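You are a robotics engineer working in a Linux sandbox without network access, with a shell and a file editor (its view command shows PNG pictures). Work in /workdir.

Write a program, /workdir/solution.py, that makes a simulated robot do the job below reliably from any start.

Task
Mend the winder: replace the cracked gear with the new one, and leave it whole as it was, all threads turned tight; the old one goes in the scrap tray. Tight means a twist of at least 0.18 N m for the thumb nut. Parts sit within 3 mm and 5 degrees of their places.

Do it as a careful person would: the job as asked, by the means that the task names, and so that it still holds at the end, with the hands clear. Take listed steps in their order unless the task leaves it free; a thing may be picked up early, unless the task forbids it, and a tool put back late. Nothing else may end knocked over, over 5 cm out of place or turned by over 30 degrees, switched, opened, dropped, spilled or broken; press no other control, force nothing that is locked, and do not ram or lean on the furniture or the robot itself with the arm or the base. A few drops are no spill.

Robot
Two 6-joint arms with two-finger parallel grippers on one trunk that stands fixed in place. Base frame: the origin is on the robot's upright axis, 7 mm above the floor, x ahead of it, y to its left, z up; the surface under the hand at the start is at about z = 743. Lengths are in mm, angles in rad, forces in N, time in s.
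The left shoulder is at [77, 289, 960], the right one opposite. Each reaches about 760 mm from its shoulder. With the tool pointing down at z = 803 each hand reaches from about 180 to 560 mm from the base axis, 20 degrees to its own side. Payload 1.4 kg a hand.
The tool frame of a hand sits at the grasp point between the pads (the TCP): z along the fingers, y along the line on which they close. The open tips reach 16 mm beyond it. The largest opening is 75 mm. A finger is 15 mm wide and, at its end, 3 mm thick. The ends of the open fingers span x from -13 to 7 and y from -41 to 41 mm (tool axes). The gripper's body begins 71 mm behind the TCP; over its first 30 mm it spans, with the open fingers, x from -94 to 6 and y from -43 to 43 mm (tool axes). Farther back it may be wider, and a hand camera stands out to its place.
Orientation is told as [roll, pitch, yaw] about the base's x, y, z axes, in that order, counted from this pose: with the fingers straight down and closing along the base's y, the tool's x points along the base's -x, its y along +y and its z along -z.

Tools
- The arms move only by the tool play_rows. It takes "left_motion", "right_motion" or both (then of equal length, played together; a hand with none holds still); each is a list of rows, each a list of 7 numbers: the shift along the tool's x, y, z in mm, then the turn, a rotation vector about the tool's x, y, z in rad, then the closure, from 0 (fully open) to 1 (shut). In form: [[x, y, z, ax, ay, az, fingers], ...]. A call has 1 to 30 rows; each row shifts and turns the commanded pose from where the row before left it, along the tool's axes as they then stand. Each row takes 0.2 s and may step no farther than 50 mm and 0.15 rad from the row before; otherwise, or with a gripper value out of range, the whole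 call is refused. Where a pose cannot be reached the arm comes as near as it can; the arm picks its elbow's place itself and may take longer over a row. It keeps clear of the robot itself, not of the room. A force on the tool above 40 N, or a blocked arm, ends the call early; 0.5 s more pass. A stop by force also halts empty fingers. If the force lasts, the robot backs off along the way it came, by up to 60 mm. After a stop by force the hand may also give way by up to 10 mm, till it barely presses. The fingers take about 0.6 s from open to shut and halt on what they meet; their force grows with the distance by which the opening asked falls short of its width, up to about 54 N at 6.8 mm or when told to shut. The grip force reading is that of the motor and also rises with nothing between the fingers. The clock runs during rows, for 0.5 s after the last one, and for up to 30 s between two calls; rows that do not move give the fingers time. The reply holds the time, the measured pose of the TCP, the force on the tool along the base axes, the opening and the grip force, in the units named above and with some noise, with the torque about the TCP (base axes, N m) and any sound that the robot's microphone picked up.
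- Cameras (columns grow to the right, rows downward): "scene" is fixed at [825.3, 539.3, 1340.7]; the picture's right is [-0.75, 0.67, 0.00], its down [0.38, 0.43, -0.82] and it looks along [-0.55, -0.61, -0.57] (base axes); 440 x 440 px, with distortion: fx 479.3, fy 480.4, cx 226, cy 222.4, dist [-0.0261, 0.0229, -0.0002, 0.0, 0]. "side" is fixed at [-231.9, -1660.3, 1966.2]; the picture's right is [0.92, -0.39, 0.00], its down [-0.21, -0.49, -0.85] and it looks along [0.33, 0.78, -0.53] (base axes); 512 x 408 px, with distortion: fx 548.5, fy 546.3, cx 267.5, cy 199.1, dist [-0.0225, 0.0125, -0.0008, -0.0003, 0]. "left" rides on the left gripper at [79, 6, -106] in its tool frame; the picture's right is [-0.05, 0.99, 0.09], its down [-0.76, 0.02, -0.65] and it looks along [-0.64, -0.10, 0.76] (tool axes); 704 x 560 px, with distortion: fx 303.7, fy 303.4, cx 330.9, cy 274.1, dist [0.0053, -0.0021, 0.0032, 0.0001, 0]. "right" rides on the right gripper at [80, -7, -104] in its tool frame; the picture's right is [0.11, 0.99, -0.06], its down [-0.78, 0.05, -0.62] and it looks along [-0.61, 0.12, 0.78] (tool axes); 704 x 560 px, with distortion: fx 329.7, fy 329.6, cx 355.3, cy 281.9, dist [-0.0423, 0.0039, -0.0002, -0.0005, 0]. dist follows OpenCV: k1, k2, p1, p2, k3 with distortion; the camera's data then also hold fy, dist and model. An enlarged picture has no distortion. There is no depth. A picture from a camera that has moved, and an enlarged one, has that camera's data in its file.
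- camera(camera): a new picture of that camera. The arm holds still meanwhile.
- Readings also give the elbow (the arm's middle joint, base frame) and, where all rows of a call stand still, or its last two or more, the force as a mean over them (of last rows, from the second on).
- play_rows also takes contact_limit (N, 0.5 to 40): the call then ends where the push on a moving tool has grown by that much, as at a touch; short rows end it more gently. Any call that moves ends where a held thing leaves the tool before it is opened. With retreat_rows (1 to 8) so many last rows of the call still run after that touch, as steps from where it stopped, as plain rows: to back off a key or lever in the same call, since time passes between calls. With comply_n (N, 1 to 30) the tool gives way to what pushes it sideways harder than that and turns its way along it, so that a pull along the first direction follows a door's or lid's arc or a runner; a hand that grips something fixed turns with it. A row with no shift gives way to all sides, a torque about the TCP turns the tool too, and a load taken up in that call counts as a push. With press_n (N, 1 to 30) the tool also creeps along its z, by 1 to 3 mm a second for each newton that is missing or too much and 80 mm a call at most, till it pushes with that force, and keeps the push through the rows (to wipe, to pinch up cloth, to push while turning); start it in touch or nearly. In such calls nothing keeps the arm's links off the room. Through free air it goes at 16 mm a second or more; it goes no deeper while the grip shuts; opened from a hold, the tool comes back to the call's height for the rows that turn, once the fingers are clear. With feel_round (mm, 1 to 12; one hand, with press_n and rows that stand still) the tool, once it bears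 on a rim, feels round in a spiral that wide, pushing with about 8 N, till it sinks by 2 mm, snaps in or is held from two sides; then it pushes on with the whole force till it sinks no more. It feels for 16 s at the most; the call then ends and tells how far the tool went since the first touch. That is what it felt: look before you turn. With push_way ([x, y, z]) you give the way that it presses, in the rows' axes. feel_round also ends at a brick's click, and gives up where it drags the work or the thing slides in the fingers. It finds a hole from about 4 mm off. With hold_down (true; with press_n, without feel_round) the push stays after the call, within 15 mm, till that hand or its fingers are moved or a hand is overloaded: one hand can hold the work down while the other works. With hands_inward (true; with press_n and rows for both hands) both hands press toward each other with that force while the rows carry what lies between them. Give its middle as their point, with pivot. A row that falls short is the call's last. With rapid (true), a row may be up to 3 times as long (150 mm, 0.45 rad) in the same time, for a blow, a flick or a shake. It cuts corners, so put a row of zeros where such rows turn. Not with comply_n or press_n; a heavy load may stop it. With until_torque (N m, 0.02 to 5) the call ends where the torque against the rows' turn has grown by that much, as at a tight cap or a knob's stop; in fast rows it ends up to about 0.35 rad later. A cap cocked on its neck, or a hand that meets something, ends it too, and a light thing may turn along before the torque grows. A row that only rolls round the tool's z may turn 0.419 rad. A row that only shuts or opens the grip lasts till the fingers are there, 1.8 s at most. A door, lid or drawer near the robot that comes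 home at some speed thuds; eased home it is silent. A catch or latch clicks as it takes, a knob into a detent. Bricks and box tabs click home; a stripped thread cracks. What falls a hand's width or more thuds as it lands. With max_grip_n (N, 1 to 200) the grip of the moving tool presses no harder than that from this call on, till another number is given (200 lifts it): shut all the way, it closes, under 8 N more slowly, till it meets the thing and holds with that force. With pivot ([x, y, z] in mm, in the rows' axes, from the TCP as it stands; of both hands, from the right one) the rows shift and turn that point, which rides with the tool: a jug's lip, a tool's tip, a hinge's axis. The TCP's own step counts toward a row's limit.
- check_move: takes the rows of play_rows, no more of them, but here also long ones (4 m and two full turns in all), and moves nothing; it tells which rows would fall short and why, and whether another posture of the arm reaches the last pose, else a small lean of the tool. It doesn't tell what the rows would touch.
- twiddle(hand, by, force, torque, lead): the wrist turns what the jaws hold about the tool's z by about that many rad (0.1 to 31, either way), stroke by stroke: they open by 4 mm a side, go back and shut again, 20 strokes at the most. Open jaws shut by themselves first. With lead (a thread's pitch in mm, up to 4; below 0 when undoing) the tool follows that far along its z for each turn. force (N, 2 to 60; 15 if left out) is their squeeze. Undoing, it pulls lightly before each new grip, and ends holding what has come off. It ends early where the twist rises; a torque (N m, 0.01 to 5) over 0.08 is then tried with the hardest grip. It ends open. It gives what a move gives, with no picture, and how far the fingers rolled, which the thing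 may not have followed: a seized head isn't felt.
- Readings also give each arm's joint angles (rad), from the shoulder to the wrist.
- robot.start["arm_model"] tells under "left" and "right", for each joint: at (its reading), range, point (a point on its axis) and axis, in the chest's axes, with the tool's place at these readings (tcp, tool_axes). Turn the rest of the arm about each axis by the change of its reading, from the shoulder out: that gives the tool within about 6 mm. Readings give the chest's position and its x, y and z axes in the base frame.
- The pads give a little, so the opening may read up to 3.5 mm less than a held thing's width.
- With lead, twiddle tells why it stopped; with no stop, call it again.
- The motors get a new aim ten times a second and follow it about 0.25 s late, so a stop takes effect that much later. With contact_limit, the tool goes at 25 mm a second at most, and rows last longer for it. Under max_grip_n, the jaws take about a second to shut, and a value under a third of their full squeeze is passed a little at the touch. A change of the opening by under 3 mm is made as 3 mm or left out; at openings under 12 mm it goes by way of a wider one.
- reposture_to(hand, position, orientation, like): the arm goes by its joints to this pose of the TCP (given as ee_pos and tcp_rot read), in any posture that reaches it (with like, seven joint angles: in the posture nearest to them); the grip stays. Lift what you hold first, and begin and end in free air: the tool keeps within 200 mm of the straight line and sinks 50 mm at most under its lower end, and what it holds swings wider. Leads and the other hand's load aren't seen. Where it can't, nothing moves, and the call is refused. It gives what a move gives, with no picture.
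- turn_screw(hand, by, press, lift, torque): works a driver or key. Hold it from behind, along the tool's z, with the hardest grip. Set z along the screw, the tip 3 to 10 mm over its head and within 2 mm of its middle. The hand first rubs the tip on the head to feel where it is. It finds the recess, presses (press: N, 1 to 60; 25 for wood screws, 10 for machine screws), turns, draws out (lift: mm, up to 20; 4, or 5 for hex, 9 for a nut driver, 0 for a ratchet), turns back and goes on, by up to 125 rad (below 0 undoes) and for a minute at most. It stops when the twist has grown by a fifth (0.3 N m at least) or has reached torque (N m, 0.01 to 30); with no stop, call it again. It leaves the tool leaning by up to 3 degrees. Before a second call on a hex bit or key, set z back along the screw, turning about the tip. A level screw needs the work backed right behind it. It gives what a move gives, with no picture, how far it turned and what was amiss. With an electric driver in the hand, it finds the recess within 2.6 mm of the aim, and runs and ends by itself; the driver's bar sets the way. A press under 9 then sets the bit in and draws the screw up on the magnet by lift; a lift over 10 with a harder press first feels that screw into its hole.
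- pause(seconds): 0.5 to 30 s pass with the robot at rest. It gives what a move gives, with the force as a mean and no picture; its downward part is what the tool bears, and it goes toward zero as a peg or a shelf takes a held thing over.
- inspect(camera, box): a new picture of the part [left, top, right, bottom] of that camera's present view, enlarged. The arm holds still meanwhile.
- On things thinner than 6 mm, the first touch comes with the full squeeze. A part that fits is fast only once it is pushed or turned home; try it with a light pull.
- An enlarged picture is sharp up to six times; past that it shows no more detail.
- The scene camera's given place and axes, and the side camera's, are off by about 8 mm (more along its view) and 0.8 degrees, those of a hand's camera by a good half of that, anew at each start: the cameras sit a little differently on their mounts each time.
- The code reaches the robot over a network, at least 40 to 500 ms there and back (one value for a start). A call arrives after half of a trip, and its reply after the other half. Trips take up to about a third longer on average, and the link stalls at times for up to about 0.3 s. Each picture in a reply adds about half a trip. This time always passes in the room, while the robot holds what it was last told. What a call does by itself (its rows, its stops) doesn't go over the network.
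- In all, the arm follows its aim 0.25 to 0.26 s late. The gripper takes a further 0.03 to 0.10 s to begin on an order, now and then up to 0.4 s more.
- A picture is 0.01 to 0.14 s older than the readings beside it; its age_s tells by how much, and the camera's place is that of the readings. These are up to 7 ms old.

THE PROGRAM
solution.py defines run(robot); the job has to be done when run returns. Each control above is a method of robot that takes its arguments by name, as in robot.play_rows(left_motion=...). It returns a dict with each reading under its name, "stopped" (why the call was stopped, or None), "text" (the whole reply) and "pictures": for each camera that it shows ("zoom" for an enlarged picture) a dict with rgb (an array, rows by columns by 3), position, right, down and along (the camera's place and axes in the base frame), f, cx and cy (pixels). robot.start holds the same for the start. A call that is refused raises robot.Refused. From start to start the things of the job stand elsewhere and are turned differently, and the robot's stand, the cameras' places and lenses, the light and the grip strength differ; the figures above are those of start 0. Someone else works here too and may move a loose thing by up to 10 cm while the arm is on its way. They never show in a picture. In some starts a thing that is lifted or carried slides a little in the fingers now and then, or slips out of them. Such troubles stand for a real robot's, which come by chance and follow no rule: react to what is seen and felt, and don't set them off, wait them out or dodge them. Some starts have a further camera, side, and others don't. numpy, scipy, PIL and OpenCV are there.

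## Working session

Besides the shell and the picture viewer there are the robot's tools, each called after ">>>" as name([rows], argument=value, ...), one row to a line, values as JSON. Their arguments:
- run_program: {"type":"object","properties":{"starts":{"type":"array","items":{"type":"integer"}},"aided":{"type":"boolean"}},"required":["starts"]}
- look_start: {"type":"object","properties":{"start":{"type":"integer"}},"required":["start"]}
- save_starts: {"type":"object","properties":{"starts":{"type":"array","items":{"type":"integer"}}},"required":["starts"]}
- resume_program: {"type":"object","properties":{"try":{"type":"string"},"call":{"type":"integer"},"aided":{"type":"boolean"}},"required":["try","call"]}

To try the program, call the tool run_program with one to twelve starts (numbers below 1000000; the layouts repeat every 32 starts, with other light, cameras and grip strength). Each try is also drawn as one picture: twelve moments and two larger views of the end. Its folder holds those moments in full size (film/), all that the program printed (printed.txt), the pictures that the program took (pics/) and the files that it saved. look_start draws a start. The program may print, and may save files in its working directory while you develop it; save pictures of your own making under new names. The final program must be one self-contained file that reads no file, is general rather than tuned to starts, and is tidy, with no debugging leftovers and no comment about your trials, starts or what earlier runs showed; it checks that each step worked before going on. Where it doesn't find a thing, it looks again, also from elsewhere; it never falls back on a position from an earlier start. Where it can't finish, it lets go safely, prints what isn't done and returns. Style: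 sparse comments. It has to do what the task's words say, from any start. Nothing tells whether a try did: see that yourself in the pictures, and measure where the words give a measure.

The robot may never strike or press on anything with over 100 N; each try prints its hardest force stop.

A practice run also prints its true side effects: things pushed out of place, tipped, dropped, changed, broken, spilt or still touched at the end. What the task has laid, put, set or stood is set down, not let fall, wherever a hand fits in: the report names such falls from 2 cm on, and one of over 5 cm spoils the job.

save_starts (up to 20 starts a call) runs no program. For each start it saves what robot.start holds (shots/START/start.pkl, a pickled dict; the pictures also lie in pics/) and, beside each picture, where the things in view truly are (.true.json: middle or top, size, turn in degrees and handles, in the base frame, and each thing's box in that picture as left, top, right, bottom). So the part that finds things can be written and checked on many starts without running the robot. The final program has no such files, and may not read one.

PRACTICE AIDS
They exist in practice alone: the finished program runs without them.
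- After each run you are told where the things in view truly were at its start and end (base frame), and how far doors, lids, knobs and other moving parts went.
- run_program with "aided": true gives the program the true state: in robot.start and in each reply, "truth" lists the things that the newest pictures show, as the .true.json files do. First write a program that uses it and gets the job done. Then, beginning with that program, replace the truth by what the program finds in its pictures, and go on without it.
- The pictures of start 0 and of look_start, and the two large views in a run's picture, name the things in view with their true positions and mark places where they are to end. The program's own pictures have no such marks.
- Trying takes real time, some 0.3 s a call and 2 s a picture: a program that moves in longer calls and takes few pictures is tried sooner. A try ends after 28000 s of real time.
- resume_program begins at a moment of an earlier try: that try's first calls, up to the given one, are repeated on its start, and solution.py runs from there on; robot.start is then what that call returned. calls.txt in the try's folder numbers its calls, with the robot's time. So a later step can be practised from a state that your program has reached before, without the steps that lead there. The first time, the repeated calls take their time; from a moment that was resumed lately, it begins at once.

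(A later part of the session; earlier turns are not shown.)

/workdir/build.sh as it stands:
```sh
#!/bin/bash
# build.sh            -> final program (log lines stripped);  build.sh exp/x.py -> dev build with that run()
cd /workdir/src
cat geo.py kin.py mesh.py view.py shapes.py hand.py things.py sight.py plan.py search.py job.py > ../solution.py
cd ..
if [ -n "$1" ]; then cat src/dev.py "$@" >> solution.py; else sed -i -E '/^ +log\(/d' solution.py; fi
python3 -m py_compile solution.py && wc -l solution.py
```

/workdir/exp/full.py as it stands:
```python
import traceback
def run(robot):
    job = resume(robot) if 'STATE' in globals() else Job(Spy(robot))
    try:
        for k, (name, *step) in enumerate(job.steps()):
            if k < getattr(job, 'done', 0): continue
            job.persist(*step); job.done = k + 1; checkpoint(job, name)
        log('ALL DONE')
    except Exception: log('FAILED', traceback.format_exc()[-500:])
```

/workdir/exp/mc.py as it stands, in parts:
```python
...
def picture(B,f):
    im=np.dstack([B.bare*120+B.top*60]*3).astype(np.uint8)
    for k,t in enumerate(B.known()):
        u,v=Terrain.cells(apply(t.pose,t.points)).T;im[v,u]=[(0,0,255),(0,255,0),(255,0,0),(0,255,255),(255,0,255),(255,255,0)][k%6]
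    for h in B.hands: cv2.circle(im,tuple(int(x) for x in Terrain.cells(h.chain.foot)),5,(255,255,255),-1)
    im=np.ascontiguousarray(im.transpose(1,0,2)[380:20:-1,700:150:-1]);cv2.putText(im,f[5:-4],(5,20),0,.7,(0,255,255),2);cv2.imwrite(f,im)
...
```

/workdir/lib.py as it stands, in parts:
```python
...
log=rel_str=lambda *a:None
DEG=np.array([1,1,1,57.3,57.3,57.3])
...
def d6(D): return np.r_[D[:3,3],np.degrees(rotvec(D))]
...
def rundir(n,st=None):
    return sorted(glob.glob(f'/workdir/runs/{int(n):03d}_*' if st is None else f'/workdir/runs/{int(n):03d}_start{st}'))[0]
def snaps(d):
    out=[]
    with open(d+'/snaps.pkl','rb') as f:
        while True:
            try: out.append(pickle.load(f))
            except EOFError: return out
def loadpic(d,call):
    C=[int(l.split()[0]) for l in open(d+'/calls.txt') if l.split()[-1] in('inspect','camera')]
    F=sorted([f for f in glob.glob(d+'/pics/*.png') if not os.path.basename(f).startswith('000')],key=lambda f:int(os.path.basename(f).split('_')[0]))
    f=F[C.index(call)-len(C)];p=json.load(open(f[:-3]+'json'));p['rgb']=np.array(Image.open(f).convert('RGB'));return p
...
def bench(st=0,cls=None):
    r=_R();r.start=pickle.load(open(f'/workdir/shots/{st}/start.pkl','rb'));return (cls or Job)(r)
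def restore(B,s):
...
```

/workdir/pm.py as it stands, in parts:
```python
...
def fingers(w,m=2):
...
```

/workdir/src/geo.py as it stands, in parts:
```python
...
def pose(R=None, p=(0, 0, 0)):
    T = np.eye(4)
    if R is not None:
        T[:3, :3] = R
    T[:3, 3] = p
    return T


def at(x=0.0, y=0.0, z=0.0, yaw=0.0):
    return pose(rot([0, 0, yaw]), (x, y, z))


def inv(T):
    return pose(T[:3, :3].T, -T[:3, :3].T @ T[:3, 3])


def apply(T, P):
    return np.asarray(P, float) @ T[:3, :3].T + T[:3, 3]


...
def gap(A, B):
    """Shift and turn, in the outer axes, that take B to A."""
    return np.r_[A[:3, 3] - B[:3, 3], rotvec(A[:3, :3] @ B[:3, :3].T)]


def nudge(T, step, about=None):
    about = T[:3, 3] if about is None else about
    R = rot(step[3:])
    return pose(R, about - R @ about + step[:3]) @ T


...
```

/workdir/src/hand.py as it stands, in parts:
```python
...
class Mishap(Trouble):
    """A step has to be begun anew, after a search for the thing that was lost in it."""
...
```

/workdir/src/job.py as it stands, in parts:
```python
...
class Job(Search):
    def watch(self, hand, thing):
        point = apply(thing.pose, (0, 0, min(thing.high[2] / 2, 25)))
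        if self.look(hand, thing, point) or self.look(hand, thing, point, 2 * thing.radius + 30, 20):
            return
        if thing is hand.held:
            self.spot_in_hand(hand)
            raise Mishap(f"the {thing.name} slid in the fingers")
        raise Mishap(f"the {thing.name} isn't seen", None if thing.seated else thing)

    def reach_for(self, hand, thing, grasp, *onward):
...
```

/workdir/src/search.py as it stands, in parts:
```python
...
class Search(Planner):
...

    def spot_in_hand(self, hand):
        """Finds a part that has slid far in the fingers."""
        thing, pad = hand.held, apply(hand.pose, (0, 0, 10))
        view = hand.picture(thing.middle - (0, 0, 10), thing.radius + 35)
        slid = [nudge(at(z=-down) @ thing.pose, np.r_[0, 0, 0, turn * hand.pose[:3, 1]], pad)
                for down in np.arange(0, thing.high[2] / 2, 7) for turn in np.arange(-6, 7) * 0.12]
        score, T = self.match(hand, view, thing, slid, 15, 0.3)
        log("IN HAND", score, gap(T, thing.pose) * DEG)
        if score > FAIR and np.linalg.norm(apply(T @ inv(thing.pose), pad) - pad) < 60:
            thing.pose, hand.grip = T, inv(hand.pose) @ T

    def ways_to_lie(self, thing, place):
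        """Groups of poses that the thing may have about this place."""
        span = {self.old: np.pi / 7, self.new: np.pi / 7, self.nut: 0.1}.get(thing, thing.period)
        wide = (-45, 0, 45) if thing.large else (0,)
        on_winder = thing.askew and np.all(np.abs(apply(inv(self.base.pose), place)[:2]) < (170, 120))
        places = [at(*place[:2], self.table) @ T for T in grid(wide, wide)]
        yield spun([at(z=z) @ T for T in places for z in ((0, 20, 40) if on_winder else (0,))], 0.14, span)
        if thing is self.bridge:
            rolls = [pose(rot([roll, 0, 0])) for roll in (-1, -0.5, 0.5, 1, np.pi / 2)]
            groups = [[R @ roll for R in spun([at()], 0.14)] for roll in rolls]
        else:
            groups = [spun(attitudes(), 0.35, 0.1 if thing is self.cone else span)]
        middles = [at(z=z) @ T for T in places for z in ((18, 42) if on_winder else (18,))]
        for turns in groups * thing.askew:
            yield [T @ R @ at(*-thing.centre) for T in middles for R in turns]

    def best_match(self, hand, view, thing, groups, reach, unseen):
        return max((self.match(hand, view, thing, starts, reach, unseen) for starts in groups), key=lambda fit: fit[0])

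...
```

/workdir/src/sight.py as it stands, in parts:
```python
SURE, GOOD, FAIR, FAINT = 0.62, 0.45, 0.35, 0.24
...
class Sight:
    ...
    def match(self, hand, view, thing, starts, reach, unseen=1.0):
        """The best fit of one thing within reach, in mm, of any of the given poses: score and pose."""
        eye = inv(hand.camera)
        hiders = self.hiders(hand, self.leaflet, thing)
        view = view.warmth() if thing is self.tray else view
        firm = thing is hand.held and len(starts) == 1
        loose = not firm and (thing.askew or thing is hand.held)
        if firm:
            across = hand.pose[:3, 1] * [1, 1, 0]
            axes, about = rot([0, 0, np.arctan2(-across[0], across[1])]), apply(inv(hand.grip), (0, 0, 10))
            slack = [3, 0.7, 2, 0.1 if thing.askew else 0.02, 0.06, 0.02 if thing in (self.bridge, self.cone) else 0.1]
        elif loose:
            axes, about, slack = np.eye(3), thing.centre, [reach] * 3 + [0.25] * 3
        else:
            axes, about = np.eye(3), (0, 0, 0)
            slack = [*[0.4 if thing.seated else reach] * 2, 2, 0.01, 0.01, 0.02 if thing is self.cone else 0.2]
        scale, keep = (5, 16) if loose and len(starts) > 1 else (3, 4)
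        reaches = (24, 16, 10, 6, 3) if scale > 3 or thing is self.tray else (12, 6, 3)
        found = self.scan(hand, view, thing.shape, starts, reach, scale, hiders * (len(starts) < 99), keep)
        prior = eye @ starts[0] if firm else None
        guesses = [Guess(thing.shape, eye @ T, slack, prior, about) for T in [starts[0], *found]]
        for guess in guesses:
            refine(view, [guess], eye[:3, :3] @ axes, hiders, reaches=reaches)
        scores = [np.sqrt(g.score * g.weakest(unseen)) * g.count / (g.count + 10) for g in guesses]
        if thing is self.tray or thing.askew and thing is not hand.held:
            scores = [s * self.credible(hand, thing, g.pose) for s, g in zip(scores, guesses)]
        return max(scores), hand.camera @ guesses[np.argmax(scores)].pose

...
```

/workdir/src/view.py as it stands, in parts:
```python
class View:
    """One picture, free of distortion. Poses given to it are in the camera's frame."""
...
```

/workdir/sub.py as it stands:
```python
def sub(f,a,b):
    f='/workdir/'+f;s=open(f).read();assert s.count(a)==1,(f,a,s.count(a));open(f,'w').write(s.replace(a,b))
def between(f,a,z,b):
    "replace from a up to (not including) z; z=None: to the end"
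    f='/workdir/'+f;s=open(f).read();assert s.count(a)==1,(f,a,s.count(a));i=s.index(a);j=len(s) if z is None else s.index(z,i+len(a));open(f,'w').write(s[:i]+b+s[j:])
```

View /tmp/m2.png

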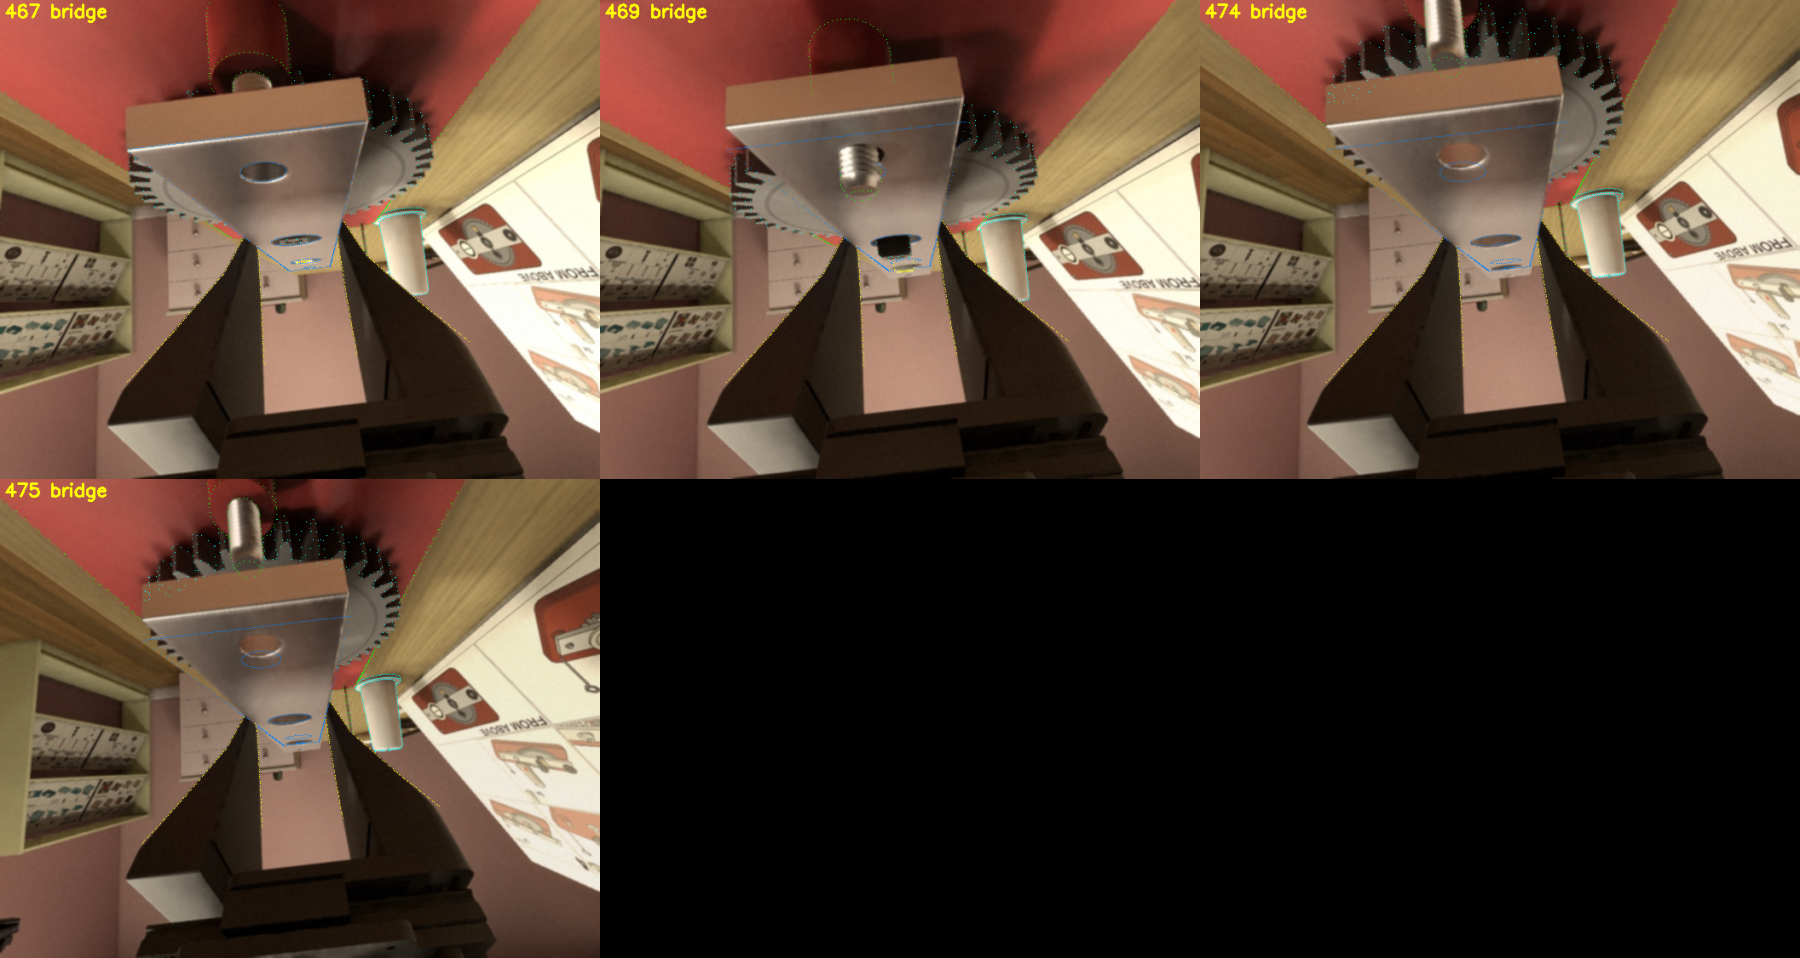

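```bash
cd /workdir && cat > /tmp/e.py <<'E'
from sub import *
sub('src/sight.py','''if scale > 3 or thing is self.tray else (12, 6, 3)''','''if scale > 3 or thing is self.tray or firm and reach > 8 else (12, 6, 3)''')
between('src/search.py','''    def spot_in_hand(self, hand):''','''    def ways_to_lie(''','''    def spot_in_hand(self, hand):
        """Finds a part that has tipped or slid far in the fingers. Tells whether it was seen."""
        def slid(down, turn):
            return nudge(at(z=-down) @ thing.pose, np.r_[0, 0, 0, turn * hand.pose[:3, 1]], pad)

        thing, pad = hand.held, apply(hand.pose, (0, 0, 10))
        view = hand.picture(thing.middle - (0, 0, 10), thing.radius + 35)
        groups = [[slid(down, 0.12 * k) for down in np.arange(0, thing.high[2] / 2, 7) for k in range(-6, 7)]]
        groups += [[slid(0, 0.05 * k)] for k in range(-12, 13) if thing.large]
        score, T = self.best_match(hand, view, thing, groups, 15, 0.3)
        log("IN HAND", score, gap(T, thing.pose) * DEG)
        seen = score > FAIR and np.linalg.norm(apply(T @ inv(thing.pose), pad) - pad) < 60
        if seen:
            thing.pose, hand.grip = T, inv(hand.pose) @ T
        return seen

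''')
sub('src/job.py','''        if thing is hand.held:
            self.spot_in_hand(hand)
            raise Mishap(f"the {thing.name} slid in the fingers")
        raise Mishap(f"the {thing.name} isn't seen", None if thing.seated else thing)
''','''        if thing is not hand.held:
            raise Mishap(f"the {thing.name} isn't seen", None if thing.seated else thing)
        if self.spot_in_hand(hand):
            raise Mishap(f"the {thing.name} slid in the fingers")
''')
E
cat sub.py; ./py /tmp/e.py; grep -n "def ways_to_lie" src/search.py; cat > /tmp/t.py <<'E'
from lib import *
import lib
lib.log=print
B=bench(0);d=rundir(44,244);S=snaps(d)
for c in (467,469,470,474,475,478):
    s=[s for s in S if s['call']==c][0];h=restore(B,s);v=View(loadpic(d,c))
    for r in (8,20):
        t=time.time();sc,T=B.match(h,v,B.bridge,[B.bridge.pose],r);print(c,r,round(sc,2),d6(inv(B.base.pose)@T),round(time.time()-t,2))
for c in (470,475):
    s=[s for s in S if s['call']==c][0];h=restore(B,s);h.picture=lambda *a:View(loadpic(d,c+1));t=time.time()
    print(B.spot_in_hand(h),d6(inv(B.base.pose)@B.bridge.pose),time.time()-t)
E
./py /tmp/t.py 2>&1 | head -30
```

```text
def sub(f,a,b):
    f='/workdir/'+f;s=open(f).read();assert s.count(a)==1,(f,a,s.count(a));open(f,'w').write(s.replace(a,b))
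def between(f,a,z,b):
    "replace from a up to (not including) z; z=None: to the end"
    f='/workdir/'+f;s=open(f).read();assert s.count(a)==1,(f,a,s.count(a));i=s.index(a);j=len(s) if z is None else s.index(z,i+len(a));open(f,'w').write(s[:i]+b+s[j:])
114:    def ways_to_lie(self, thing, place):
467 8 0.75 [ 1.09  1.43 44.5  -0.01 -0.1   0.35] 0.09
467 20 0.75 [ 1.1   1.42 44.49 -0.02 -0.11  0.36] 0.08
469 8 0.28 [ 9.69  0.98 39.18  0.26 -2.92  0.23] 0.08
469 20 0.78 [ 0.84  1.02 38.95 -0.26 -3.16  0.27] 0.08
470 8 0.26 [ 9.58  0.98 39.28  0.23 -2.94  0.22] 0.08
470 20 0.79 [ 0.96  1.   39.06 -0.28 -3.2   0.26] 0.08
474 8 0.29 [ 7.73  1.1  67.27  0.16 -2.04  0.21] 0.08
474 20 0.79 [ 1.3   1.26 66.87 -0.04 -2.84  0.09] 0.08
475 8 0.31 [ 7.28  1.12 67.22  0.55 -1.9   0.26] 0.08
475 20 0.78 [ 1.14  1.3  66.75 -0.07 -2.83  0.08] 0.08
478 8 0.32 [ 7.96  1.15 67.07  0.5  -2.05  0.21] 0.08
478 20 0.79 [ 1.21  1.31 66.66 -0.05 -2.83  0.09] 0.08
IN HAND 0.772079137178489 [-0.29  0.3   1.69 -1.7  -2.08 -0.03]
True [ 1.12  1.   39.03 -0.26 -3.24  0.31] 1.5836470127105713
IN HAND 0.7812187643904936 [-0.05  0.12  1.72 -1.78 -2.3   0.04]
True [ 1.16  1.3  66.76 -0.05 -2.84  0.09] 1.6438491344451904
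```

```bash
cd /workdir && ./build.sh exp/full.py; cp -r src old/src41
```

```text
2187 solution.py
```

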